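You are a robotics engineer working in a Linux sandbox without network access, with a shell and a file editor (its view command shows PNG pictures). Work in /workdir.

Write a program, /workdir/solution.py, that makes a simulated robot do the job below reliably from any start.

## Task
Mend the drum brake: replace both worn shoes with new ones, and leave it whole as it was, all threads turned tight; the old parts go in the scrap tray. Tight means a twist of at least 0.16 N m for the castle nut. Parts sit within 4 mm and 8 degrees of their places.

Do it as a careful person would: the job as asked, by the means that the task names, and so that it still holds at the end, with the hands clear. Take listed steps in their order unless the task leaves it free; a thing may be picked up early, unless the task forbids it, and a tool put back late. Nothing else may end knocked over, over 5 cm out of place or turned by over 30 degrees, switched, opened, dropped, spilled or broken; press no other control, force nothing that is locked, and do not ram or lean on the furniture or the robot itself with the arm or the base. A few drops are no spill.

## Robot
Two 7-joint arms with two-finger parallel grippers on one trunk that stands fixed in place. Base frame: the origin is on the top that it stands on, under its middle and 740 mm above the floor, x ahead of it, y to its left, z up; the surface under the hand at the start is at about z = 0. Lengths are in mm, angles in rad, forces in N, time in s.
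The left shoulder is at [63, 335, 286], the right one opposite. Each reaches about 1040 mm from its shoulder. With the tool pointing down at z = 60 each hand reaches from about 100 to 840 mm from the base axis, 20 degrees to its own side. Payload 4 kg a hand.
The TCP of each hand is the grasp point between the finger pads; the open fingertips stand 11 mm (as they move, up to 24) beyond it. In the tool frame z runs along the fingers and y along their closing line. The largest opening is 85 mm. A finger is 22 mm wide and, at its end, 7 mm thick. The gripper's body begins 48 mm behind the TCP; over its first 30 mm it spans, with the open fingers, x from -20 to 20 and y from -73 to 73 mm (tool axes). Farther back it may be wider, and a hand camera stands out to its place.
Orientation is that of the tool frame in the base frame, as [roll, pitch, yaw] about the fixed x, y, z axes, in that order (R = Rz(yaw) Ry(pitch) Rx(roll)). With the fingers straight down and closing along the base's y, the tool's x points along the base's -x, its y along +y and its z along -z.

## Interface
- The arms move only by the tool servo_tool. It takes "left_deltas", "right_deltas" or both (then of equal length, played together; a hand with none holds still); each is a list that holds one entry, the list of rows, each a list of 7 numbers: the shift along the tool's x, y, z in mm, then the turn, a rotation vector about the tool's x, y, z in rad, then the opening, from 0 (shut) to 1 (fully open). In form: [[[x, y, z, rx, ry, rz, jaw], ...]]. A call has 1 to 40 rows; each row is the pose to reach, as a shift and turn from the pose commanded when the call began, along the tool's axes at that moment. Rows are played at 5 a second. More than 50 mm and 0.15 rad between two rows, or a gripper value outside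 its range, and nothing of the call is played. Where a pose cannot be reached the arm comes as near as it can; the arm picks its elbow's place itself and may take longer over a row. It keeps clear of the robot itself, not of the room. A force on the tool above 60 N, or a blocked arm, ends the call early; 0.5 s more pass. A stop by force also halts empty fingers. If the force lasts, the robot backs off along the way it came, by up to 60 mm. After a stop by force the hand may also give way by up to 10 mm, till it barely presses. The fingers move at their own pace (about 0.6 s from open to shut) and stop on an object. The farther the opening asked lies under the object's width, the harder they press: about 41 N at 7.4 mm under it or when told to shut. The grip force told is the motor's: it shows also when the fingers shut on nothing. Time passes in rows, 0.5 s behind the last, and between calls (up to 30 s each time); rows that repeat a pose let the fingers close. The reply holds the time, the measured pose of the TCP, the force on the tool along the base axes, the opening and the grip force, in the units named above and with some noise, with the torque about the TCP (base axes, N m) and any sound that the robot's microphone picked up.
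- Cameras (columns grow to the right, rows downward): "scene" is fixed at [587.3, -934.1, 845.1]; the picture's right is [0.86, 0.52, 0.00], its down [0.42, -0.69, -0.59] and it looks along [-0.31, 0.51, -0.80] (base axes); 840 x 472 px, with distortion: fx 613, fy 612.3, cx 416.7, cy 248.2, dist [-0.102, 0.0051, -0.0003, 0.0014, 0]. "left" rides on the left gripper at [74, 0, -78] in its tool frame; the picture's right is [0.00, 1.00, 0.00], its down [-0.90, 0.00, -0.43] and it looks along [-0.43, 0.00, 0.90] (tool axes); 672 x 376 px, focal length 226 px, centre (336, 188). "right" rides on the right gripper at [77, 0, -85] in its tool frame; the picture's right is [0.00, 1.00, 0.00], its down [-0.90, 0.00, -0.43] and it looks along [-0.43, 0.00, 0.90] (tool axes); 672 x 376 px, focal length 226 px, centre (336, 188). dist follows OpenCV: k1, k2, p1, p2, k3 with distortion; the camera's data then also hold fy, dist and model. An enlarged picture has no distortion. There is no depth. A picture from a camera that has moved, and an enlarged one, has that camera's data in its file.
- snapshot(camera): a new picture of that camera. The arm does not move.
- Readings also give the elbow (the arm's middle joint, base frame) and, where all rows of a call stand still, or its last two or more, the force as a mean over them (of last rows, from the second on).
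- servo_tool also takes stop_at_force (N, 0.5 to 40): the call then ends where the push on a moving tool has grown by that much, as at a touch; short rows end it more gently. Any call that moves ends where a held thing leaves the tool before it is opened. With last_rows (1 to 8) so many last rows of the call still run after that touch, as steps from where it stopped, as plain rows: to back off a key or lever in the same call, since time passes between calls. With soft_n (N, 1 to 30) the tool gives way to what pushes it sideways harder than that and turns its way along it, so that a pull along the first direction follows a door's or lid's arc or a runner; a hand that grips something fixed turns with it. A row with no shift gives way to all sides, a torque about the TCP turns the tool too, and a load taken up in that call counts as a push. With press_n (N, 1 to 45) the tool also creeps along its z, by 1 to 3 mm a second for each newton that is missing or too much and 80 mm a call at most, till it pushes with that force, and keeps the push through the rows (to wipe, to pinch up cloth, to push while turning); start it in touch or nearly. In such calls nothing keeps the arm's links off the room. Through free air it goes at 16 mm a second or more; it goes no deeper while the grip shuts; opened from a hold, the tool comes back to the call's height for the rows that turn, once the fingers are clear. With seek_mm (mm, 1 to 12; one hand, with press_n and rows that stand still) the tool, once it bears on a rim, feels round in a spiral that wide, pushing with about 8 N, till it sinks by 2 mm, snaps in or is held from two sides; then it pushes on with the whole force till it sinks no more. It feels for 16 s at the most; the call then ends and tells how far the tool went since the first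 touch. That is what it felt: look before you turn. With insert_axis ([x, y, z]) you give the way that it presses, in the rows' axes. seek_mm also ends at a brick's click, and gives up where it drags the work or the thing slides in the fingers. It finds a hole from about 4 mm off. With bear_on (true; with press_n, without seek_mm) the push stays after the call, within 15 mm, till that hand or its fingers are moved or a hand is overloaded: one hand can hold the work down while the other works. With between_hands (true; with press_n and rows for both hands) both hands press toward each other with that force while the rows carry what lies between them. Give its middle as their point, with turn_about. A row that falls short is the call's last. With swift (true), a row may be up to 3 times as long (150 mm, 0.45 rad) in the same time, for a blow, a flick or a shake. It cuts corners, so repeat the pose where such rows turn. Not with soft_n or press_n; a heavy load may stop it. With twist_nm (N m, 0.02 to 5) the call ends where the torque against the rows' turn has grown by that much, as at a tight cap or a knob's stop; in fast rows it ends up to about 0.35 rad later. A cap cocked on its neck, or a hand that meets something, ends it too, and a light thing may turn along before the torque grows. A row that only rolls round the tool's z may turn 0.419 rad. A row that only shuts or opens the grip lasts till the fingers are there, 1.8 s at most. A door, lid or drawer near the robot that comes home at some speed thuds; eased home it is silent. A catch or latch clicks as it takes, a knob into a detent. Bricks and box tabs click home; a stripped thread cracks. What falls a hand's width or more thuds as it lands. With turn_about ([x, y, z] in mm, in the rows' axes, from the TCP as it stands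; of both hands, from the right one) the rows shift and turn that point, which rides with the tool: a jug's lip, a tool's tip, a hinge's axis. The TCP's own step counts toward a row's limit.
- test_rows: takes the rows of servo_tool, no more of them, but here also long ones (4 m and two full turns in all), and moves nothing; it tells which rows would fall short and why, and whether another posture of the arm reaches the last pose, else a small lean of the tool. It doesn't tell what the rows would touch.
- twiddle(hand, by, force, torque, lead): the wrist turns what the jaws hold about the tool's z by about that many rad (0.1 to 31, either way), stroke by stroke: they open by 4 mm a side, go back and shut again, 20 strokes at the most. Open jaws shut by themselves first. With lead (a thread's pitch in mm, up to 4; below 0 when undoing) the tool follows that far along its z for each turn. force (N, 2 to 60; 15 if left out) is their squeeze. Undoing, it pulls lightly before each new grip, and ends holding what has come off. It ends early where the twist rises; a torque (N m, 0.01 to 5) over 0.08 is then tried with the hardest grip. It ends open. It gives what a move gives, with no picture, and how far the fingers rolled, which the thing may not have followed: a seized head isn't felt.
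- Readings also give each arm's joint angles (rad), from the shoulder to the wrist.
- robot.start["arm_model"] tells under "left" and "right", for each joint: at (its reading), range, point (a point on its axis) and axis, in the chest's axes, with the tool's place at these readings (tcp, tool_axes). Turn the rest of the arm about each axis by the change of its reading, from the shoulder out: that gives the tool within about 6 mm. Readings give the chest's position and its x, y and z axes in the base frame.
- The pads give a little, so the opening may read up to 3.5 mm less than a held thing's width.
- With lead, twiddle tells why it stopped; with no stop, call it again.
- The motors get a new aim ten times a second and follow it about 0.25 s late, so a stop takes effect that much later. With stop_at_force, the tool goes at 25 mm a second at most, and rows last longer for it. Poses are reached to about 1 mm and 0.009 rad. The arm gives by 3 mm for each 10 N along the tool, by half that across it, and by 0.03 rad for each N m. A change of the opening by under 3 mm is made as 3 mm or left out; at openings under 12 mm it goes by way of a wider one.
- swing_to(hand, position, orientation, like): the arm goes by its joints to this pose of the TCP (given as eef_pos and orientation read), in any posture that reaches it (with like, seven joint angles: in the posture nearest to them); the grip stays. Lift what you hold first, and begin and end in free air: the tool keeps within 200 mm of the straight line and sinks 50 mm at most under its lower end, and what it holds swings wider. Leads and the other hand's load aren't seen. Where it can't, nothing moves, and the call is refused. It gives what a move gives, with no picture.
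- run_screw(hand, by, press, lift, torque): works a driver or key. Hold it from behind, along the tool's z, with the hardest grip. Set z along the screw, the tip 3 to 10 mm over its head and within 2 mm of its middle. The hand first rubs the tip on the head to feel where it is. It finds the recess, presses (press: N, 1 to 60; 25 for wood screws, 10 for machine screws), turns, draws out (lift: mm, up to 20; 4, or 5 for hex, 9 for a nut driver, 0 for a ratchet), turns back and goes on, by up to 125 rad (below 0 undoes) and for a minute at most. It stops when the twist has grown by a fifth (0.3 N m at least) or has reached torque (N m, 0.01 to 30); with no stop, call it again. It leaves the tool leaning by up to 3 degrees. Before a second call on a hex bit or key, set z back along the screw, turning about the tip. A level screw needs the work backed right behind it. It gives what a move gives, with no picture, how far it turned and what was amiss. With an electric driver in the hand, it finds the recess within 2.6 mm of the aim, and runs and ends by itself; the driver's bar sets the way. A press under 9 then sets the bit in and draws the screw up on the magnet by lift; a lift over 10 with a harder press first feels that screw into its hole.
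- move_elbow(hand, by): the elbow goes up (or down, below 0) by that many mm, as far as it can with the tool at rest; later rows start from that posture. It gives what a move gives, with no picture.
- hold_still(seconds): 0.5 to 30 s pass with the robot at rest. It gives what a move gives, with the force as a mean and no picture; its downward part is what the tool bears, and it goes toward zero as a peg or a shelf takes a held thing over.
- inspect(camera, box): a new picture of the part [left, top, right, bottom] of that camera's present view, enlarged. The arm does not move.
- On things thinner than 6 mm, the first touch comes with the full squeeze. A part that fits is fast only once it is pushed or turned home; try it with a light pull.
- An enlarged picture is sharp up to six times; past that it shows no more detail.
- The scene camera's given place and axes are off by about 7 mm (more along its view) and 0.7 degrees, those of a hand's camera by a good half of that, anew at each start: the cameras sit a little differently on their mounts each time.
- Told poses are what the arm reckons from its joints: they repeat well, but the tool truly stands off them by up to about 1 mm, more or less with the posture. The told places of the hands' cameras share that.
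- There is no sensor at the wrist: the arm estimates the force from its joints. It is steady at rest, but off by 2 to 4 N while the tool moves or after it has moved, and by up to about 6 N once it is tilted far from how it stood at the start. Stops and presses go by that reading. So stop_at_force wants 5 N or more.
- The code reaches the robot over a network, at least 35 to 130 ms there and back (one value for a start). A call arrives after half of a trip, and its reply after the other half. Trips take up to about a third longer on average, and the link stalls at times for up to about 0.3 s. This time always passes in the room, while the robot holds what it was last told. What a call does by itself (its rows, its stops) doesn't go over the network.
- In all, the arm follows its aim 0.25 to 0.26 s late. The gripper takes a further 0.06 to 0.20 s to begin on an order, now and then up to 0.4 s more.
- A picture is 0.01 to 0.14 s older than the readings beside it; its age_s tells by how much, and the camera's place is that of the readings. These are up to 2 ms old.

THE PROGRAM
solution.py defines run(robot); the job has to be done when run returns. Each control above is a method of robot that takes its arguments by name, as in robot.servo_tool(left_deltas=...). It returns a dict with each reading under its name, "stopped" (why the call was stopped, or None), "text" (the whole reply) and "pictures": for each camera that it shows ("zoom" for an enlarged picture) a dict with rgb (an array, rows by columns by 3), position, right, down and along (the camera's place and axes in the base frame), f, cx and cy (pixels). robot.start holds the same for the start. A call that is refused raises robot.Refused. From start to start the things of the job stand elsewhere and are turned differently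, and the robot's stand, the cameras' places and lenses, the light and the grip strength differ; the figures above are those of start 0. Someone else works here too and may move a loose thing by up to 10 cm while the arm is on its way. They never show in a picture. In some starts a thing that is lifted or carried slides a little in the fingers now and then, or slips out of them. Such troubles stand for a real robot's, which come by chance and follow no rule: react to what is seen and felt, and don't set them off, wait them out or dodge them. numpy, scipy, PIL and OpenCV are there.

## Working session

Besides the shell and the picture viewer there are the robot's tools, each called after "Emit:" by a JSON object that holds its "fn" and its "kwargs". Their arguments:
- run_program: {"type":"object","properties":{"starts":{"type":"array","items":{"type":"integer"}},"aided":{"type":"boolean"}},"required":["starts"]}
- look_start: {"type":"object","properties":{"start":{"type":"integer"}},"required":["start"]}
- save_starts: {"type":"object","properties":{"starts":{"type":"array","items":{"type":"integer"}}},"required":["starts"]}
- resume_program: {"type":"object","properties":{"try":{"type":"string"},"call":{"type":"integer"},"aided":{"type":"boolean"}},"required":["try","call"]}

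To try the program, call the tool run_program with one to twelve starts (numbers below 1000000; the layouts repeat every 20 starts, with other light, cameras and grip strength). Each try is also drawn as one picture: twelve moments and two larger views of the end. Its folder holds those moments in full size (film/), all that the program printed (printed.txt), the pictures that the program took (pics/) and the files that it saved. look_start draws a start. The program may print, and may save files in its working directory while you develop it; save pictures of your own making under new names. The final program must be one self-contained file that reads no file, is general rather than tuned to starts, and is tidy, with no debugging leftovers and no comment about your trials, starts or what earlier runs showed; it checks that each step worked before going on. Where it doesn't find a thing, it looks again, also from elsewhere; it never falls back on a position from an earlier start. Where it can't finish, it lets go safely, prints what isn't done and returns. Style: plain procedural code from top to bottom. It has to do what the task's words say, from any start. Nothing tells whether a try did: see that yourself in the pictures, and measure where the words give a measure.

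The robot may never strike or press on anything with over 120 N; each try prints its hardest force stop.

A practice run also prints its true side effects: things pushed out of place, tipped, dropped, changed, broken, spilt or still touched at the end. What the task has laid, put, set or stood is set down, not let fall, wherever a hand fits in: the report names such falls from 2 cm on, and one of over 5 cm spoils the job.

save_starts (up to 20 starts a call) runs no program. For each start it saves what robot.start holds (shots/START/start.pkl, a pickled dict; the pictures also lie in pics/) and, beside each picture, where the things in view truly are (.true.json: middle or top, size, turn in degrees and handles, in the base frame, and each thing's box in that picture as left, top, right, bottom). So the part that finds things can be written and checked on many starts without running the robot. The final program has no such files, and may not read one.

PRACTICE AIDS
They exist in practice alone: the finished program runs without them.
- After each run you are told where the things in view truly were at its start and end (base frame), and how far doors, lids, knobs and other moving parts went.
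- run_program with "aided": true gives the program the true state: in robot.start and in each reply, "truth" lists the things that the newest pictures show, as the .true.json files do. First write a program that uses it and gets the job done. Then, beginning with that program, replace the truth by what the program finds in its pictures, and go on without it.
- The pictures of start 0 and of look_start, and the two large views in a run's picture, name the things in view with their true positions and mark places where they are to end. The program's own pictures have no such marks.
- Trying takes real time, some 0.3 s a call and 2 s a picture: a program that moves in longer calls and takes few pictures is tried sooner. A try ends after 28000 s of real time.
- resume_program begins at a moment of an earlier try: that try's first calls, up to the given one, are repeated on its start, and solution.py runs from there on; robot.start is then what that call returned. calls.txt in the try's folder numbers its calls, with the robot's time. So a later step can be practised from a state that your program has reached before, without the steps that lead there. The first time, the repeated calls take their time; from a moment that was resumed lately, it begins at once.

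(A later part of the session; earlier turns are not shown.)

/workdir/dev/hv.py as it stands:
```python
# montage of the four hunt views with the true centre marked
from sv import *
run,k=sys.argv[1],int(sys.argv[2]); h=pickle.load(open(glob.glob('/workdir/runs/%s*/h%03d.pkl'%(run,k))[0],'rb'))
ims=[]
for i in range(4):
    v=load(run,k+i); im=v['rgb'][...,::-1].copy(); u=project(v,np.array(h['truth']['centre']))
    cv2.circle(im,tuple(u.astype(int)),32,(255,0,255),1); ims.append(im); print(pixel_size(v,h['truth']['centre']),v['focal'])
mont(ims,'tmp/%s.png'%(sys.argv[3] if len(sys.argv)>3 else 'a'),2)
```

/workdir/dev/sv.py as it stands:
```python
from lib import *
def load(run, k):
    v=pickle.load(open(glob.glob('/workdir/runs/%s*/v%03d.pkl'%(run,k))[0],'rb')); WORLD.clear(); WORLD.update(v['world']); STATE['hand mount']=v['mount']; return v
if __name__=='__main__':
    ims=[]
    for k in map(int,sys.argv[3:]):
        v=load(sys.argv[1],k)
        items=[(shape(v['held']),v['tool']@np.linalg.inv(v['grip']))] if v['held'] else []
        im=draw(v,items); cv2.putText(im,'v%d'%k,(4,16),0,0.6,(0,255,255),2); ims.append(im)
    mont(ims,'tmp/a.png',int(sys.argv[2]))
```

Emit:
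{"fn": "run_program", "kwargs": {"starts": [121,124,126,128,138,139], "aided": true}}

```text
start 121: the program ran to its end; ended at 2212 s after 596 calls; force stops 0; side effects: none; picture: runs/028_start121/film.png
truly, at the start (base frame, mm): new brake shoe middle [454.0, -645.0, 14.0], turned 134.0 degrees; new brake shoe middle [538.0, -549.0, 14.0], turned -129.0 degrees; brake drum middle [368.0, -467.0, 74.0], turned -45.0 degrees; thick brass washer middle [368.0, -467.0, 104.0], turned -45.0 degrees; castle nut middle [368.0, -467.0, 114.0], turned -45.0 degrees; scrap tray top [230.0, -209.0, 4.0], turned -45.0 degrees; leaflet middle [653.0, -310.0, 133.0], turned -60.0 degrees
truly, at the end (base frame, mm): new brake shoe middle [454.0, -645.0, 14.0], turned 134.0 degrees; green return spring middle [405.0, -376.0, 6.0], turned -35.0 degrees; new brake shoe middle [538.0, -549.0, 14.0], turned -129.0 degrees; green return spring middle [363.0, -441.0, 51.0], turned -11.0 degrees; brake drum middle [416.0, -274.0, 27.0], turned -24.0 degrees; thick brass washer middle [321.0, -611.0, 3.0], turned 14.0 degrees; castle nut middle [262.0, -559.0, 8.0], turned -15.0 degrees; worn shoe middle [585.0, -695.0, 14.0], turned -120.0 degrees; worn shoe middle [379.0, -70.0, 13.0], turned 18.0 degrees; scrap tray top [230.0, -209.0, 4.0], turned -45.0 degrees; leaflet middle [653.0, -310.0, 133.0], turned -60.0 degrees; scrap tray middle [230.0, -209.0, 18.0], turned -45.0 degrees
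Stopped: the first spring could not be brought to its place. Not done: unhook the springs; lay the worn shoes in the scrap tray; fit the new shoes, the springs and the drum; put back the washer; turn the nut tight.

start 124: the program ran to its end; ended at 1257 s after 340 calls; force stops 0; side effects: none; picture: runs/028_start124/film.png
truly, at the start (base frame, mm): new brake shoe middle [354.0, -598.0, 14.0], turned 43.0 degrees; new brake shoe middle [525.0, -620.0, 14.0], turned -36.0 degrees; brake drum middle [297.0, -396.0, 74.0], turned -45.0 degrees; thick brass washer middle [297.0, -396.0, 104.0], turned -45.0 degrees; castle nut middle [297.0, -396.0, 114.0], turned -45.0 degrees; scrap tray top [159.0, -138.0, 4.0], turned -45.0 degrees; leaflet middle [519.0, -265.0, 133.0], turned -26.0 degrees
truly, at the end (base frame, mm): new brake shoe middle [369.0, -648.0, 14.0], turned 30.0 degrees; green return spring middle [178.0, -505.0, 6.0], turned 1.0 degrees; new brake shoe middle [525.0, -620.0, 14.0], turned -36.0 degrees; green return spring middle [409.0, -324.0, 6.0], turned 153.0 degrees; brake drum middle [442.0, -504.0, 27.0], turned -24.0 degrees; thick brass washer middle [251.0, -553.0, 3.0], turned -66.0 degrees; castle nut middle [330.0, -552.0, 8.0], turned 13.0 degrees; worn shoe middle [319.0, -419.0, 59.0], turned -46.0 degrees; worn shoe middle [273.0, -373.0, 59.0], turned 135.0 degrees; scrap tray top [159.0, -138.0, 4.0], turned -45.0 degrees; leaflet middle [519.0, -264.0, 133.0], turned -26.0 degrees; scrap tray middle [159.0, -138.0, 18.0], turned -45.0 degrees
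Stopped: there is no way to grip the second spring. Not done: unhook the springs; lay the worn shoes in the scrap tray; fit the new shoes, the springs and the drum; put back the washer; turn the nut tight.

start 126: the program ran to its end; ended at 2344 s after 597 calls; force stops 0; side effects: none; picture: runs/028_start126/film.png
truly, at the start (base frame, mm): new brake shoe middle [284.0, -544.0, 14.0], turned 26.0 degrees; new brake shoe middle [456.0, -394.0, 14.0], turned -144.0 degrees; brake drum middle [262.0, -361.0, 74.0], turned -45.0 degrees; thick brass washer middle [262.0, -361.0, 104.0], turned -45.0 degrees; castle nut middle [262.0, -361.0, 114.0], turned -45.0 degrees; scrap tray top [124.0, -103.0, 4.0], turned -45.0 degrees; leaflet middle [553.0, -177.0, 133.0], turned -39.0 degrees
truly, at the end (base frame, mm): new brake shoe middle [284.0, -544.0, 14.0], turned 26.0 degrees; green return spring middle [240.0, -382.0, 66.0], turned -45.0 degrees; new brake shoe middle [456.0, -394.0, 14.0], turned -144.0 degrees; green return spring middle [283.0, -339.0, 66.0], turned -45.0 degrees; brake drum middle [402.0, -514.0, 27.0], turned 150.0 degrees; thick brass washer middle [324.0, -192.0, 3.0], turned 8.0 degrees; castle nut middle [359.0, -264.0, 8.0], turned 150.0 degrees; worn shoe middle [285.0, -384.0, 59.0], turned -45.0 degrees; worn shoe middle [238.0, -337.0, 59.0], turned 135.0 degrees; scrap tray top [124.0, -103.0, 4.0], turned -45.0 degrees; cork friction disc middle [622.0, -629.0, 28.0], turned -22.0 degrees; leaflet middle [553.0, -177.0, 133.0], turned -39.0 degrees; cork friction disc middle [516.0, -735.0, 28.0], turned -36.0 degrees
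Stopped: the drum could not be brought to its place. Not done: take off the nut, the washer and the drum; unhook the springs; lay the worn shoes in the scrap tray; fit the new shoes, the springs and the drum; put back the washer; turn the nut tight.

start 128: the program ran to its end; ended at 4193 s after 1199 calls; force stops 0; side effects: none; picture: runs/028_start128/film.png
truly, at the start (base frame, mm): new brake shoe middle [472.0, -549.0, 14.0], turned -69.0 degrees; new brake shoe middle [311.0, -573.0, 14.0], turned 60.0 degrees; brake drum middle [332.0, -431.0, 74.0], turned -45.0 degrees; thick brass washer middle [332.0, -431.0, 104.0], turned -45.0 degrees; castle nut middle [332.0, -431.0, 114.0], turned -45.0 degrees; scrap tray top [194.0, -173.0, 4.0], turned -45.0 degrees; leaflet middle [554.0, -230.0, 133.0], turned -42.0 degrees; cork friction disc middle [587.0, -806.0, 28.0], turned -36.0 degrees; scrap tray middle [194.0, -173.0, 18.0], turned -45.0 degrees; cork friction disc middle [693.0, -700.0, 28.0], turned -22.0 degrees
truly, at the end (base frame, mm): new brake shoe middle [309.0, -408.0, 59.0], turned 135.0 degrees; new brake shoe middle [355.0, -455.0, 59.0], turned -45.0 degrees; brake drum middle [332.0, -432.0, 74.0], turned -45.0 degrees; thick brass washer middle [333.0, -431.0, 104.0], turned -8.0 degrees; castle nut middle [332.0, -431.0, 115.0], turned 72.0 degrees; worn shoe middle [226.0, -183.0, 18.0], turned -15.0 degrees; worn shoe middle [163.0, -141.0, 18.0], turned -46.0 degrees; scrap tray top [194.0, -173.0, 4.0], turned -45.0 degrees; leaflet middle [554.0, -230.0, 133.0], turned -42.0 degrees; scrap tray middle [194.0, -173.0, 18.0], turned -45.0 degrees
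The brake is mended.

start 138: the program ran to its end; ended at 2689 s after 758 calls; force stops 0; side effects: none; picture: runs/028_start138/film.png
truly, at the start (base frame, mm): new brake shoe middle [209.0, -502.0, 14.0], turned 38.0 degrees; new brake shoe middle [482.0, -525.0, 14.0], turned -179.0 degrees; brake drum middle [297.0, -396.0, 74.0], turned -45.0 degrees; thick brass washer middle [297.0, -396.0, 104.0], turned -45.0 degrees; castle nut middle [297.0, -396.0, 114.0], turned -45.0 degrees; scrap tray top [159.0, -138.0, 4.0], turned -45.0 degrees; leaflet middle [465.0, -113.0, 133.0], turned -57.0 degrees
truly, at the end (base frame, mm): new brake shoe middle [321.0, -419.0, 59.0], turned -45.0 degrees; green return spring middle [276.0, -418.0, 66.0], turned -45.0 degrees; new brake shoe middle [274.0, -373.0, 59.0], turned 135.0 degrees; green return spring middle [322.0, -204.0, 6.0], turned 30.0 degrees; brake drum middle [357.0, -600.0, 27.0], turned -84.0 degrees; thick brass washer middle [408.0, -479.0, 3.0], turned -26.0 degrees; castle nut middle [394.0, -301.0, 8.0], turned -102.0 degrees; worn shoe middle [128.0, -106.0, 18.0], turned -44.0 degrees; worn shoe middle [193.0, -172.0, 18.0], turned 135.0 degrees; scrap tray top [159.0, -138.0, 4.0], turned -45.0 degrees; leaflet middle [465.0, -113.0, 133.0], turned -57.0 degrees; scrap tray middle [159.0, -138.0, 18.0], turned -45.0 degrees
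Stopped: the second spring could not be brought to its place. Not done: fit the new shoes, the springs and the drum; put back the washer; turn the nut tight.

start 139: the program ran to its end; ended at 840 s after 215 calls; force stops 0; side effects: none; picture: runs/028_start139/film.png
truly, at the start (base frame, mm): new brake shoe middle [370.0, -529.0, 14.0], turned -66.0 degrees; new brake shoe middle [491.0, -589.0, 14.0], turned 100.0 degrees; brake drum middle [297.0, -396.0, 74.0], turned -45.0 degrees; thick brass washer middle [297.0, -396.0, 104.0], turned -45.0 degrees; castle nut middle [297.0, -396.0, 114.0], turned -45.0 degrees; scrap tray top [159.0, -138.0, 4.0], turned -45.0 degrees; leaflet middle [473.0, -290.0, 133.0], turned -49.0 degrees; cork friction disc middle [552.0, -771.0, 28.0], turned -36.0 degrees; cork friction disc middle [658.0, -665.0, 28.0], turned -22.0 degrees
truly, at the end (base frame, mm): new brake shoe middle [370.0, -529.0, 14.0], turned -66.0 degrees; green return spring middle [479.0, -709.0, 6.0], turned 0.0 degrees; new brake shoe middle [491.0, -589.0, 14.0], turned 100.0 degrees; green return spring middle [275.0, -426.0, 64.0], turned -44.0 degrees; brake drum middle [344.0, -647.0, 27.0], turned -24.0 degrees; thick brass washer middle [466.0, -517.0, 3.0], turned -26.0 degrees; castle nut middle [249.0, -552.0, 8.0], turned 90.0 degrees; worn shoe middle [320.0, -418.0, 59.0], turned -45.0 degrees; worn shoe middle [273.0, -372.0, 59.0], turned 135.0 degrees; scrap tray top [159.0, -138.0, 4.0], turned -45.0 degrees; leaflet middle [473.0, -290.0, 133.0], turned -49.0 degrees; scrap tray middle [159.0, -138.0, 18.0], turned -45.0 degrees
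Stopped: there is no way to grip the second spring. Not done: unhook the springs; lay the worn shoes in the scrap tray; fit the new shoes, the springs and the drum; put back the washer; turn the nut tight.
```

```bash
cd /workdir; grep -h "DROP\|\*\* \|left the tool" runs/028_start*/log.txt | cut -c1-130 | wc -l; for s in 121 124 126 128 138 139; do echo == $s; grep -h "DROP\|\*\* \|left the tool" runs/028_start$s/log.txt | cut -c1-120 | head -40; done
```

```text
124
== 121
 37  303   DROP nut ('after', 82.39692181464386) [ 318.2 -525.7  112.8] y-7.0 t0.4 rel [-49. -59. 120.]
 58  344   ** hunt nut v11 OK [317.0, -500.0, 92.0] 60.0 90
 92  448   ** hunt nut v22 OK [262.0, -559.0, 8.0] -15.0 0
102  507   DROP washer ('after', 93.45537052387573) [ 352.4 -533.7  111.9] y38.3 t0.2 rel [-15. -67. 115.]
123  555   ** hunt washer v32 OK [360.0, -506.0, 85.0] -42.0 8
150  629   ** hunt washer v42 OK [338.0, -492.0, 83.0] -45.0 0
195  753   DROP first spring ('after', 127.9321055257297) [ 434.8 -456.8  103.1] y155.9 t5.7 rel [ 67.  10. 103.]
217  826   ** hunt first spring v59 OK [405.0, -376.0, 6.0] -35.0 90
229  882   DROP first worn shoe ('after', 152.18432508442686) [ 415.7 -375.2   83. ] y131.3 t0.1 rel [ 26. 117.  97.]
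265 1044   ** hunt first worn shoe v70 MISSED [323.0, -342.0, 28.0] 38.0 90
273 1091   ** repaired [ 326.7 -354.    63. ] y28.8 t91.6 q 0.46  TRUE d[-0.   1.4  1.4] y38.0 t90
315 1306   ** hunt first worn shoe v92 MISSED [323.0, -342.0, 28.0] 38.0 90
325 1360   ** repaired [ 313.  -333.3   61.3] y-3.8 t86.6 q 0.37  TRUE d[ 1.5 -2.   0.6] y38.0 t90
369 1543   ** hunt first worn shoe v115 OK [379.0, -70.0, 13.0] 18.0 168
381 1615     ! stopped in row 6 (right hand): the held thing left the tool; the commanded pose is now the [] [411.0, -50
401 1684   ** hunt second worn shoe v131 OK [394.0, -492.0, 59.0] -41.0 0
== 124
 37  302   DROP nut ('after', 34.23903970993508) [ 292.5 -435.5  119.9] y-11.3 t0.6 rel [ -4. -39. 127.]
 57  343   ** hunt nut v11 OK [312.0, -557.0, 12.0] 151.0 90
111  490   ** hunt nut v27 OK [330.0, -552.0, 8.0] 13.0 0
122  552   DROP washer ('after', 150.78803669806604) [ 270.4 -509.8   67.7] y13.8 t0.3 rel [ -27. -114.   71.]
143  602   ** hunt washer v37 OK [253.0, -481.0, 9.0] -154.0 158
167  673   DROP drum ('after', 100.1972792783474) [ 340.  -428.1  138.3] y97.3 t0.2 rel [ 43. -32. 165.]
189  744   ** hunt drum v50 OK [329.0, -424.0, 81.0] -49.0 46
217  835   DROP first spring ('after', 96.13743204097297) [ 243.5 -455.4   77.2] y129.3 t9.1 rel [-53. -59.  77.]
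238  908   ** hunt first spring v64 OK [178.0, -537.0, 6.0] -91.0 135
274 1018   ** hunt first spring v75 OK [176.0, -500.0, 6.0] 30.0 135
308 1122   ** hunt first spring v86 OK [178.0, -505.0, 6.0] 1.0 180
319 1166   DROP second spring ('after', 95.56163277901203) [ 371.7 -397.2   88.9] y-41.8 t11.8 rel [75. -1. 89.]
339 1232   ** hunt second spring v96 OK [409.0, -324.0, 6.0] 153.0 45
== 126
 53  343   DROP washer ('after', 69.45866453037422) [ 289.2 -312.7  112.9] y57.7 t0.2 rel [ 27.  48. 116.]
 74  393   ** hunt washer v14 OK [291.0, -318.0, 83.0] -22.0 180
 99  467   DROP drum ('after', 137.6616175601061) [ 326.2 -426.2  123.5] y95.9 t0.2 rel [ 64. -65. 151.]
112  492   ** hunt drum v27 MISSED [402.0, -514.0, 27.0] 150.0 180
121  537   ** repaired [ 401.3 -518.7    9.5] y111.7 t0.0 q 0.21  TRUE d[-0.7 -4.7  9.7] y150.0 t180
150  641   ** hunt drum v37 MISSED [402.0, -514.0, 27.0] 150.0 180
158  679   ** repaired [ 401.  -517.    10.4] y117.3 t0.0 q 0.21  TRUE d[-1.  -3.  10.6] y150.0 t180
179  746   ** hunt drum v51 MISSED [402.0, -514.0, 27.0] 150.0 180
187  783   ** repaired [ 400.8 -518.8    9.4] y118.0 t0.0 q 0.21  TRUE d[-1.2 -4.8  9.6] y150.0 t180
216  886   ** hunt drum v61 MISSED [402.0, -514.0, 27.0] 150.0 180
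224  924   ** repaired [ 401.2 -517.    11.5] y120.3 t0.0 q 0.23  TRUE d[-0.8 -3.  11.7] y150.0 t180
253 1024   ** hunt drum v75 MISSED [402.0, -514.0, 27.0] 150.0 180
261 1061   ** repaired [ 407.  -506.4    8.4] y-97.3 t0.0 q 0.21  TRUE d[5.  7.6 8.6] y150.0 t180
290 1166   ** hunt drum v89 MISSED [402.0, -514.0, 27.0] 150.0 180
298 1205   ** repaired [ 395.3 -517.6    8.7] y62.7 t0.0 q 0.23  TRUE d[-6.7 -3.6  8.9] y150.0 t180
327 1308   ** hunt drum v103 MISSED [402.0, -514.0, 27.0] 150.0 180
335 1345   ** repaired [ 400.9 -517.2   10.9] y127.0 t0.0 q 0.21  TRUE d[-1.1 -3.2 11.1] y150.0 t180
364 1446   ** hunt drum v117 MISSED [402.0, -514.0, 27.0] 150.0 180
372 1484   ** repaired [ 392.1 -512.2   14.5] y-3.4 t21.5 q 0.21  TRUE d[-0.1 -0.3 12.8] y150.0 t180
401 1588   ** hunt drum v131 MISSED [402.0, -514.0, 27.0] 150.0 180
409 1626   ** repaired [ 401.1 -517.    10.6] y64.4 t0.0 q 0.22  TRUE d[-0.9 -3.  10.8] y150.0 t180
438 1729   ** hunt drum v145 MISSED [402.0, -514.0, 27.0] 150.0 180
446 1767   ** repaired [ 401.  -517.    11.6] y112.3 t0.0 q 0.24  TRUE d[-1.  -3.  11.8] y150.0 t180
475 1868   ** hunt drum v159 MISSED [402.0, -514.0, 27.0] 150.0 180
483 1905   ** repaired [ 401.  -516.9   11.1] y65.8 t0.0 q 0.23  TRUE d[-1.  -2.9 11.3] y150.0 t180
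512 2009   ** hunt drum v173 MISSED [402.0, -514.0, 27.0] 150.0 180
520 2047   ** repaired [ 405.9 -506.4    9.1] y-91.5 t0.0 q 0.22  TRUE d[3.9 7.6 9.3] y150.0 t180
550 2153   ** hunt drum v187 MISSED [402.0, -514.0, 27.0] 150.0 180
558 2190   ** repaired [ 408.1 -508.7    8.4] y-98.2 t0.0 q 0.21  TRUE d[6.1 5.3 8.6] y150.0 t180
587 2286   ** hunt drum v201 MISSED [402.0, -514.0, 27.0] 150.0 180
596 2323   ** repaired [ 400.7 -517.    10.4] y126.6 t0.0 q 0.21  TRUE d[-1.3 -3.  10.6] y150.0 t180
== 128
 37  301   DROP nut ('after', 51.31505169772437) [ 370.2 -398.1  110.6] y2.7 t0.6 rel [ 39.  34. 118.]
 58  343   ** hunt nut v11 OK [359.0, -409.0, 88.0] 43.0 0
 82  440   DROP washer ('after', 43.613589076419714) [ 361.2 -425.1  133. ] y47.8 t0.4 rel [ 30.   6. 136.]
119  539   ** hunt washer v24 outside [571.0, -434.0, 3.0] -53.0 0
148  615   ** hunt washer v44 OK [571.0, -434.0, 3.0] -53.0 0
159  652   DROP drum ('after', 169.23640084317773) [ 382.  -540.6   92.4] y95.4 t0.2 rel [  51. -109.  120.]
180  716   ** hunt drum v54 OK [379.0, -544.0, 63.0] -50.0 27
208  807   DROP first spring ('after', 87.91732926876303) [ 351.  -439.1  144.1] y145.3 t11.7 rel [ 20.  -7. 144.]
229  875   ** hunt first spring v68 OK [322.0, -448.0, 52.0] -15.0 0
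241  930   DROP second spring ('after', 132.87204628112426) [ 419.6 -403.4   71. ] y-23.0 t7.8 rel [88. 28. 71.]
262  995   ** hunt second spring v79 OK [425.0, -361.0, 6.0] 3.0 135
276 1052   DROP second worn shoe ('after', 167.42749380195954) [ 502.6 -467.    40.1] y-74.5 t0.2 rel [180. -68.  54.]
296 1121   ** hunt second worn shoe v91 OK [470.0, -481.0, 14.0] -51.0 0
308 1190   DROP first worn shoe ('after', 95.42916458484895) [ 369.6 -452.2  139.9] y129.4 t0.4 rel [ 17.   5. 154.]
344 1351   ** hunt first worn shoe v103 outside [311.0, -284.0, 19.0] -134.0 9
370 1468   ** hunt first worn shoe v123 OK [311.0, -284.0, 19.0] -134.0 9
389 1560   ** hunt first spring v132 OK [338.0, -448.0, 51.0] 7.0 180
441 1714   ** hunt second spring v146 OK [191.0, -514.0, 6.0] -1.0 135
475 1819   ** hunt second spring v157 OK [187.0, -512.0, 6.0] 1.0 135
512 1934   ** hunt second spring v168 OK [191.0, -514.0, 6.0] 0.0 135
549 2045   ** hunt second spring v179 OK [190.0, -514.0, 6.0] 1.0 135
583 2142   ** hunt second spring v190 OK [191.0, -513.0, 6.0] 0.0 135
616 2238   ** hunt second spring v201 OK [186.0, -513.0, 6.0] 1.0 135
653 2348   ** hunt second spring v212 OK [192.0, -514.0, 6.0] 0.0 135
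687 2446   ** hunt second spring v223 OK [190.0, -514.0, 6.0] 0.0 135
721 2545   ** hunt second spring v234 OK [188.0, -512.0, 6.0] 0.0 135
754 2641   ** hunt second spring v245 OK [191.0, -514.0, 6.0] -1.0 135
787 2738   ** hunt second spring v256 OK [187.0, -513.0, 6.0] 1.0 135
820 2836   ** hunt second spring v267 OK [188.0, -513.0, 6.0] 1.0 135
854 2936   ** hunt second spring v278 OK [190.0, -516.0, 6.0] 2.0 180
914 3109   ** hunt first new shoe v296 OK [477.0, -555.0, 14.0] -58.0 0
923 3163   DROP first new shoe ('within', 136.73777571872853) [ 359.  -524.6   59.7] y19.6 t0.2 rel [ 60. -82.  73.]
944 3233   ** hunt first new shoe v306 OK [402.0, -523.0, 14.0] -46.0 0
982 3377   ** hunt second new shoe v319 OK [300.0, -580.0, 14.0] 49.0 0
1070 3618   DROP drum ('within', 143.87977716671276) [ 378.7 -530.6  104.8] y106.7 t0.2 rel [ 48. -99. 132.]
1091 3678   ** hunt drum v346 OK [405.0, -590.0, 27.0] -37.0 0
1189 4139   ** hunt nut v368 MISSED [332.0, -431.0, 115.0] 72.0 0
1198 4175   ** repaired [ 331.2 -431.6  106.8] y12.4 t0.0 q 0.74  TRUE d[-0.8 -0.6 -0.6] y72.0 t0
== 138
 37  303   DROP nut ('after', 113.94485285262107) [ 371.5 -326.5   84.4] y59.2 t0.4 rel [74. 70. 92.]
 76  434   ** hunt nut v11 MISSED [386.0, -312.0, 8.0] 173.0 180
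 84  479   ** repaired [ 387.  -312.5   15.6] y-66.9 t179.7 q 0.78  TRUE d[ 1.  -0.5  0. ] y173.0 t180
118  585   ** hunt nut v34 OK [393.0, -294.0, 12.0] -129.0 90
151  691   ** hunt nut v45 OK [394.0, -301.0, 8.0] -102.0 0
160  751   DROP washer ('after', 67.16964592684027) [ 341.  -430.6  109.8] y39.0 t0.3 rel [ 43. -34. 113.]
181  800   ** hunt washer v55 OK [326.0, -416.0, 85.0] -55.0 7
225  923   DROP first spring ('after', 68.19236022329078) [ 293.4 -390.3  145.9] y141.4 t13.0 rel [ -4.   6. 146.]
246  990   ** hunt first spring v72 OK [286.0, -411.0, 52.0] -42.0 180
257 1038   DROP second spring ('after', 90.127395914602) [ 328.8 -335.    84.3] y-34.5 t11.6 rel [31. 61. 84.]
277 1106   ** hunt second spring v83 OK [321.0, -363.0, 69.0] -35.0 0
310 1211   DROP first worn shoe ('after', 62.142917230076) [ 297.3 -396.   109.6] y135.4 t0.2 rel [-24.  24. 123.]
331 1281   ** hunt first worn shoe v100 OK [255.0, -380.0, 59.0] 141.0 0
350 1374   ** hunt first spring v109 OK [313.0, -419.0, 59.0] -2.0 160
397 1504   DROP second worn shoe ('after', 91.60279942753874) [ 298.4 -354.3  139. ] y-44.6 t0.4 rel [ 25.  18. 153.]
425 1621   ** hunt second worn shoe v126 OK [390.0, -433.0, 22.0] -40.0 21
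454 1727   ** no truth for tray
473 1778   DROP first new shoe ('within', 80.57219649530565) [ 394.6 -452.4   97. ] y153.8 t0.1 rel [ 67. -41. 111.]
494 1849   ** hunt first new shoe v152 OK [416.0, -463.0, 14.0] 76.0 0
== 139
 53  341   DROP washer ('after', 73.89006357881112) [ 348.7 -433.2  114.2] y40.7 t0.3 rel [ 51. -37. 117.]
 75  392   ** hunt washer v14 OK [329.0, -418.0, 85.0] -55.0 9
100  463   DROP drum ('after', 119.5058139629385) [ 320.  -467.9  139.8] y88.7 t0.2 rel [ 22. -71. 167.]
121  530   ** hunt drum v27 OK [305.0, -443.0, 82.0] -63.0 59
177  697   ** hunt first spring v42 OK [479.0, -709.0, 6.0] 0.0 0
189  739   DROP second spring ('after', 136.2780331437673) [ 261.9 -439.5  103. ] y-51.9 t7.6 rel [-36. -43. 103.]
210  804   ** hunt second spring v52 OK [275.0, -426.0, 64.0] -44.0 56
```

```bash
cd /workdir; grep -v "fits \|  grip \|elbow" runs/028_start121/log.txt | awk '$1>=180' | cut -c1-190 | head -130
```

```text
183  716   glance drum True [ 439.7 -311.    -0.1] y120.0 t0.0 q 0.88 0.90 0.92 0.92 v55  TRUE d[-0.3 -0.   0.1] y-24.0 t0
185  720 inside q 0.86 0.80 0.80 0.80 v56 [-0.1, 0.1, 0.1] [0.5, -0.1, 0.1] [-0.3, -0.1, 0.1] [-0.6, -0.0, -0.0]
185  720 plan first spring to [ 523.7 -418.6    5.8] y180.0 t0.0 G [15.  4. 23.] [-0.24 -0.19 -0.95]  post [246.  -9.] [387.  13.] tight 3.9 1.9 4s
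187  732   glance first spring True [ 346.3 -487.4   66. ] y134.9 t0.0 q 0.77 0.76 0.77 0.76 v57  TRUE d[-0.7  0.6  0. ] y-45.0 t0
193  747   take first spring True w 12.0 z 150
194  750     !  ['right hand out of reach, approached as far as the arm can: row 1'] [332.5, -479.9, 150.0]
195  753   DROP first spring ('after', 127.9321055257297) [ 434.8 -456.8  103.1] y155.9 t5.7 rel [ 67.  10. 103.]
196  754   bring inf F [-1.2 -2.2  2. ]
198  757   glance first spring False [ 434.7 -456.8  103. ] y155.9 t5.7 q 0.04 0.06 0.06 0.05 v58  TRUE d[ 45.7 -10.8  37. ] y-45.0 t0
207  777     places [[405.0, -376.0, 5.0], [404.0, -380.0, 21.0]] 29s
208  809     !  ['right hand out of reach, approached as far as the arm can: row 1'] [510.6, -452.4, 188.8]
216  826     identify [ 404.5 -376.     6.3] y-35.0 t90.7 q 0.65 v63 10s
216  826   HUNT first spring [ 435. -457.  103.] True [ 404.5 -376.     6.3] y-35.0 t90.7 .34 0.35 0.34 0.34 v66 40s  TRUE d[-0.5  0.   0.3] y-35.0 t90
217  826   ** hunt first spring v59 OK [405.0, -376.0, 6.0] -35.0 90
217  826 plan first spring NONE 864 0s
217  826 plan first spring NONE 864 0s
217  826 plan first spring NONE 864 0s
217  826 plan first spring NONE 576 0s
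218  850     !  ['right hand out of reach, approached as far as the arm can: row 1'] [404.7, -325.4, 109.3]
220  853   glance first worn shoe True [ 367.8 -466.6   45. ] y135.1 t0.0 q 0.89 0.90 0.90 0.90 v67  TRUE d[ 0.   0.2 -0.3] y135.0 t0
220  853 plan first worn shoe to [408.4 -99.8   0.4] y120.0 t0.0 G [56. -7. 35.] [ 0.    0.31 -0.95]  post [353.  49.] [528.  -9.] tight 1.7 0.0 3s
223  865   glance first worn shoe True [ 368.2 -466.9   45. ] y135.1 t0.0 q 0.87 0.88 0.89 0.89 v68  TRUE d[ 0.4 -0.1 -0.3] y135.0 t0
228  878   take first worn shoe True w 10.8 z 124
229  882   DROP first worn shoe ('after', 152.18432508442686) [ 415.7 -375.2   83. ] y131.3 t0.1 rel [ 26. 117.  97.]
230  883   bring inf F [-1.1 -1.4  3.1]
232  886   glance first worn shoe False [ 415.6 -375.3   83. ] y131.3 t0.1 q 0.14 0.16 0.16 0.17 v69  TRUE d[70.4 -8.  68.6] y38.0 t90
240  904     places [[290.0, -282.0, 39.0], [306.0, -276.0, 43.0], [350.0, -425.0, 24.0]] 71s
248  951     identify [ 280.7 -262.1   -1.4] y-85.8 t94.5 q 0.27 v74 62s
256  997     identify [ 291.6 -256.4    4.7] y-128.0 t90.2 q 0.29 v78 64s
264 1044     identify [ 360.2 -458.9   30.2] y102.3 t23.4 q 0.30 v82 43s
264 1044   HUNT first worn shoe [ 393. -350.   97.] False [ 415.6 -375.3   83. ] y131.3 t0.1 .22 0.27 0.16 0.15 v85 241s  TRUE d[70.4 -8.  68.6] y38.0 t90
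265 1044   ** hunt first worn shoe v70 MISSED [323.0, -342.0, 28.0] 38.0 90
273 1091     identify [ 326.7 -354.    63. ] y28.8 t91.6 q 0.46 v86 64s
273 1091   ** repaired [ 326.7 -354.    63. ] y28.8 t91.6 q 0.46  TRUE d[-0.   1.4  1.4] y38.0 t90
275 1124   glance first spring True [ 404.4 -376.     6.3] y-35.0 t90.7 q 0.62 0.62 0.68 0.67 v90  TRUE d[-0.6 -0.   0.3] y-35.0 t90
275 1124 plan first spring NONE 864 0s
275 1124 plan first spring NONE 864 0s
275 1124 plan first spring NONE 864 0s
275 1124 plan first spring NONE 576 0s
277 1139   glance first worn shoe False [ 326.7 -354.    63. ] y28.8 t91.6 q 0.59 0.59 0.84 0.84 v91  TRUE d[-0.   1.4  1.4] y38.0 t90
285 1156     places [[213.0, -282.0, 77.0], [217.0, -313.0, 48.0], [334.0, -388.0, 42.0]] 72s
292 1200     !  ['right hand out of reach, approached as far as the arm can: row 1'] [168.0, -304.1, 279.2]
294 1205     identify [ 189.9 -257.2   89. ] y-58.4 t107.6 q 0.30 v96 65s
295 1237     !  ['right hand out of reach, approached as far as the arm can: row 1'] [191.2, -236.9, 204.1]
303 1253     identify [ 183.  -302.    26.8] y-36.3 t98.5 q 0.25 v100 60s
304 1285     !  ['right hand out of reach, approached as far as the arm can: row 1'] [266.0, -300.9, 174.5]
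309 1296     !  ['right hand out of reach, approached as far as the arm can: row 1'] [330.4, -437.5, 169.0]
312 1301     !  ['right hand out of reach, approached as far as the arm can: row 1'] [283.9, -384.2, 168.3]
314 1306     identify [ 327.6 -401.2    2.1] y20.4 t84.0 q 0.28 v104 59s
314 1306   HUNT first worn shoe [ 323. -341.   29.] False [ 326.7 -354.    63. ] y28.8 t91.6 21 0.23 0.11 0.15 v107 258s  TRUE d[-0.   1.4  1.4] y38.0 t90
315 1306   ** hunt first worn shoe v92 MISSED [323.0, -342.0, 28.0] 38.0 90
316 1340     !  ['right hand out of reach, approached as far as the arm can: row 1'] [336.9, -338.2, 168.4]
319 1346     !  ['right hand out of reach, approached as far as the arm can: row 1'] [318.1, -292.5, 155.0]
325 1360     identify [ 313.  -333.3   61.3] y-3.8 t86.6 q 0.37 v108 63s
325 1360   ** repaired [ 313.  -333.3   61.3] y-3.8 t86.6 q 0.37  TRUE d[ 1.5 -2.   0.6] y38.0 t90
325 1360 plan first worn shoe NONE 96 0s
325 1360 plan first worn shoe NONE 96 0s
325 1360 plan first worn shoe NONE 96 0s
325 1360 plan first worn shoe to [361.7 -71.1  51.7] y5.9 t56.7 G [ 10. -44.  11.] [ 0.97 -0.26 -0.  ] mk post [271.  36.] [317.  20.] tight 0.5 0.0 0s
327 1394   glance first worn shoe False [ 313.  -333.3   61.3] y-3.8 t86.6 q 0.36 0.36 0.35 0.38 v112  TRUE d[ 1.5 -2.   0.6] y38.0 t90
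332 1407   take first worn shoe True w 22.0 z 89
337 1419   bring -0.4 F [-2.8 -2.1  7.1]
340 1426     !  ['right hand out of reach, approached as far as the arm can: row 1'] [343.5, -103.0, 91.5]
342 1429   glance first worn shoe False [361.7 -71.1  51.7] y5.9 t56.7 q 0.20 0.22 0.20 0.19 v114  TRUE d[12.7 -0.6 18.3] y18.0 t168
346 1437     !  ['right hand out of reach, approached as far as the arm can: row 1'] [438.1, -132.7, 211.6]
352 1450     places [[286.0, 26.0, 19.0], [384.0, -72.0, 12.0], [362.0, -36.0, 30.0]] 48s
360 1497     identify [302.3   8.1  62.4] y95.0 t114.5 q 0.18 v119 37s
368 1543     identify [351.5 -78.2  34.5] y17.7 t167.7 q 0.62 v123 53s
368 1543   HUNT first worn shoe [392. -71.  31.] True [351.5 -78.2  34.5] y17.7 t167.7 21 0.23 0.12 0.11 v126 138s  TRUE d[1. 1. 1.] y18.0 t168
369 1543   ** hunt first worn shoe v115 OK [379.0, -70.0, 13.0] 18.0 168
371 1578   glance first spring True [ 404.  -375.8    6.3] y-35.0 t90.7 q 0.62 0.61 0.68 0.67 v127  TRUE d[-1.   0.2  0.3] y-35.0 t90
371 1578 plan first spring NONE 864 0s
371 1578 plan first spring NONE 864 0s
371 1578 plan first spring NONE 864 0s
371 1578 plan first spring NONE 576 0s
373 1593   glance second worn shoe True [ 367.1 -465.3   45. ] y-45.7 t0.0 q 0.83 0.83 0.83 0.83 v128  TRUE d[-0.5 -0.4 -0.3] y-46.0 t0
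373 1593 plan second worn shoe to [ 617.3 -694.7    0.4] y180.0 t0.0 G [56.  7. 35.] [-0.   -0.31 -0.95]  post [442.  58.] [687. -47.] tight 2.1 0.0 2s
376 1604   glance second worn shoe True [ 367.4 -465.6   45. ] y-45.8 t0.0 q 0.83 0.83 0.84 0.84 v129  TRUE d[-0.2 -0.7 -0.3] y-46.0 t0
381 1615     ! stopped in row 6 (right hand): the held thing left the tool; the commanded pose is now the [] [411.0, -501.4, 97.2]
382 1618   take second worn shoe False w 0.0 z 124
384 1621   glance second worn shoe False [ 367.2 -465.3   88.7] y-45.9 t0.1 q 0.21 0.21 0.30 0.30 v130  TRUE d[-3.5  2.5 43.3] y-41.0 t0
392 1639     places [[394.0, -491.0, 59.0], [380.0, -507.0, 30.0], [293.0, -505.0, 45.0]] 75s
400 1684     identify [ 369.1 -469.4   45.5] y-41.5 t0.0 q 0.84 v135 52s
400 1684   HUNT second worn shoe [ 390. -490.  102.] True [ 369.1 -469.4   45.5] y-41.5 t0.0 23 0.26 0.78 0.78 v138 127s  TRUE d[0.3 0.3 0.1] y-41.0 t0
401 1684   ** hunt second worn shoe v131 OK [394.0, -492.0, 59.0] -41.0 0
403 1718   glance first spring True [ 404.5 -375.8    6.3] y-35.0 t90.7 q 0.54 0.54 0.60 0.56 v139  TRUE d[-0.5  0.2  0.3] y-35.0 t90
403 1718 plan first spring NONE 864 0s
403 1718 plan first spring NONE 864 0s
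403 1718 plan first spring NONE 864 0s
403 1718 plan first spring NONE 576 0s
405 1732   glance second worn shoe True [ 368.9 -469.    45.5] y-41.7 t0.0 q 0.84 0.84 0.89 0.88 v140  TRUE d[-0.   0.5  0.1] y-41.0 t0
405 1732 plan second worn shoe to [ 600.6 -665.5    0.4] y-120.0 t0.0 G [56. -8. 36.] [-0.03 -0.15 -0.99]  post [426.  58.] [683.  -5.] tight 2.1 0.0 2s
407 1739   glance second worn shoe True [ 369.2 -469.3   45.5] y-41.7 t0.0 q 0.80 0.80 0.84 0.85 v141  TRUE d[0.2 0.3 0.1] y-41.0 t0
412 1752   take second worn shoe True w 10.0 z 124
417 1764   bring -0.2 F [-1.3 -1.1  4.8]
421 1771   glance second worn shoe True [ 601.5 -666.4    0.4] y-120.4 t0.0 q 0.81 0.81 0.88 0.87 v143  TRUE d[-0.6 -0.4  0. ] y-120.0 t0
424 1778   glance first spring True [ 404.6 -376.3    6.3] y-35.1 t90.7 q 0.68 0.66 0.63 0.66 v144  TRUE d[-0.4 -0.3  0.3] y-35.0 t90
424 1778 plan first spring NONE 864 0s
424 1778 plan first spring NONE 864 0s
424 1778 plan first spring NONE 864 0s
424 1778 plan first spring NONE 576 0s
426 1791   glance drum True [ 439.9 -311.    -0.1] y119.7 t0.0 q 0.77 0.73 0.91 0.91 v145  TRUE d[-0.1  0.   0.1] y-24.0 t0
426 1791 plan drum to [ 415.7 -274.6   -0.1] y120.0 t0.0 G [-0. -0. 61.] [ 0.  0. -1.]  post [390.  -3.] [370.  -9.] tight 0.1 0.0 0s
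428 1794   glance drum True [ 439.9 -311.1   -0.1] y120.2 t0.0 q 0.85 0.84 0.91 0.91 v146  TRUE d[-0.1 -0.1  0.1] y-24.0 t0
433 1807   take drum True w 39.6 z 100
437 1815   bring 0.7 F [-0.2 -2.1 -0.2]
441 1821   glance drum True [ 415.8 -274.6   -0.1] y120.4 t0.0 q 0.92 0.91 0.93 0.93 v148  TRUE d[-0.2  0.4  0.1] y-24.0 t0
443 1824   glance first spring True [ 404.6 -376.1    6.3] y-34.9 t90.7 q 0.74 0.74 0.70 0.74 v149  TRUE d[-0.4 -0.1  0.3] y-35.0 t90
443 1824 plan first spring NONE 864 0s
443 1824 plan first spring NONE 864 1s
443 1824 plan first spring NONE 864 1s
443 1824 plan first spring NONE 576 1s
445 1839   glance drum True [ 415.9 -274.6   -0.1] y119.8 t0.0 q 0.83 0.83 0.91 0.91 v150  TRUE d[-0.1  0.4  0.1] y-24.0 t0
445 1839 plan drum to [ 415.7 -274.6   -0.1] y120.0 t0.0 G [-0. -0. 61.] [ 0.  0. -1.]  post [370.   6.] [370.   6.] tight 0.1 0.0 0s
447 1843   glance drum True [ 415.9 -274.7   -0.1] y120.3 t0.0 q 0.87 0.87 0.89 0.90 v151  TRUE d[-0.1  0.3  0.1] y-24.0 t0
452 1856   take drum True w 39.6 z 100
456 1863   bring 0.7 F [-1.2 -1.7  0.1]
460 1870   glance drum True [ 415.7 -274.9   -0.1] y119.6 t0.0 q 0.88 0.88 0.89 0.89 v153  TRUE d[-0.3  0.1  0.1] y-24.0 t0
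462 1873   glance first spring True [ 404.4 -376.1    6.3] y-35.0 t90.7 q 0.66 0.66 0.68 0.68 v154  TRUE d[-0.6 -0.1  0.3] y-35.0 t90
462 1873 plan first spring NONE 864 0s
462 1873 plan first spring NONE 864 1s
462 1873 plan first spring NONE 864 1s
462 1873 plan first spring NONE 576 1s
464 1888   glance drum True [ 415.7 -274.9   -0.1] y119.5 t0.0 q 0.87 0.88 0.89 0.89 v155  TRUE d[-0.3  0.1  0.1] y-24.0 t0
464 1888 plan drum to [ 415.7 -274.6   -0.1] y120.0 t0.0 G [-0. -0. 61.] [ 0.  0. -1.]  post [370.   6.] [370.   6.] tight 0.1 0.0 0s
466 1891   glance drum True [ 415.7 -274.7   -0.1] y119.5 t0.0 q 0.90 0.89 0.89 0.89 v156  TRUE d[-0.3  0.3  0.1] y-24.0 t0
471 1904   take drum True w 39.6 z 100
475 1911   bring 0.9 F [-1.9 -2.1 -0.6]
479 1918   glance drum True [ 416.  -274.7   -0.1] y119.7 t0.0 q 0.88 0.87 0.90 0.90 v158  TRUE d[0.  0.3 0.1] y-24.0 t0
481 1921   glance first spring True [ 404.3 -376.2    6.3] y-35.0 t90.7 q 0.68 0.68 0.70 0.70 v159  TRUE d[-0.7 -0.2  0.3] y-35.0 t90
```

```bash
cd /workdir; python3 dev/hv.py 028_start121 70 b >/dev/null; python3 dev/sv.py 028_start121 2 86 87 88 89
```

```text
(no output)
```

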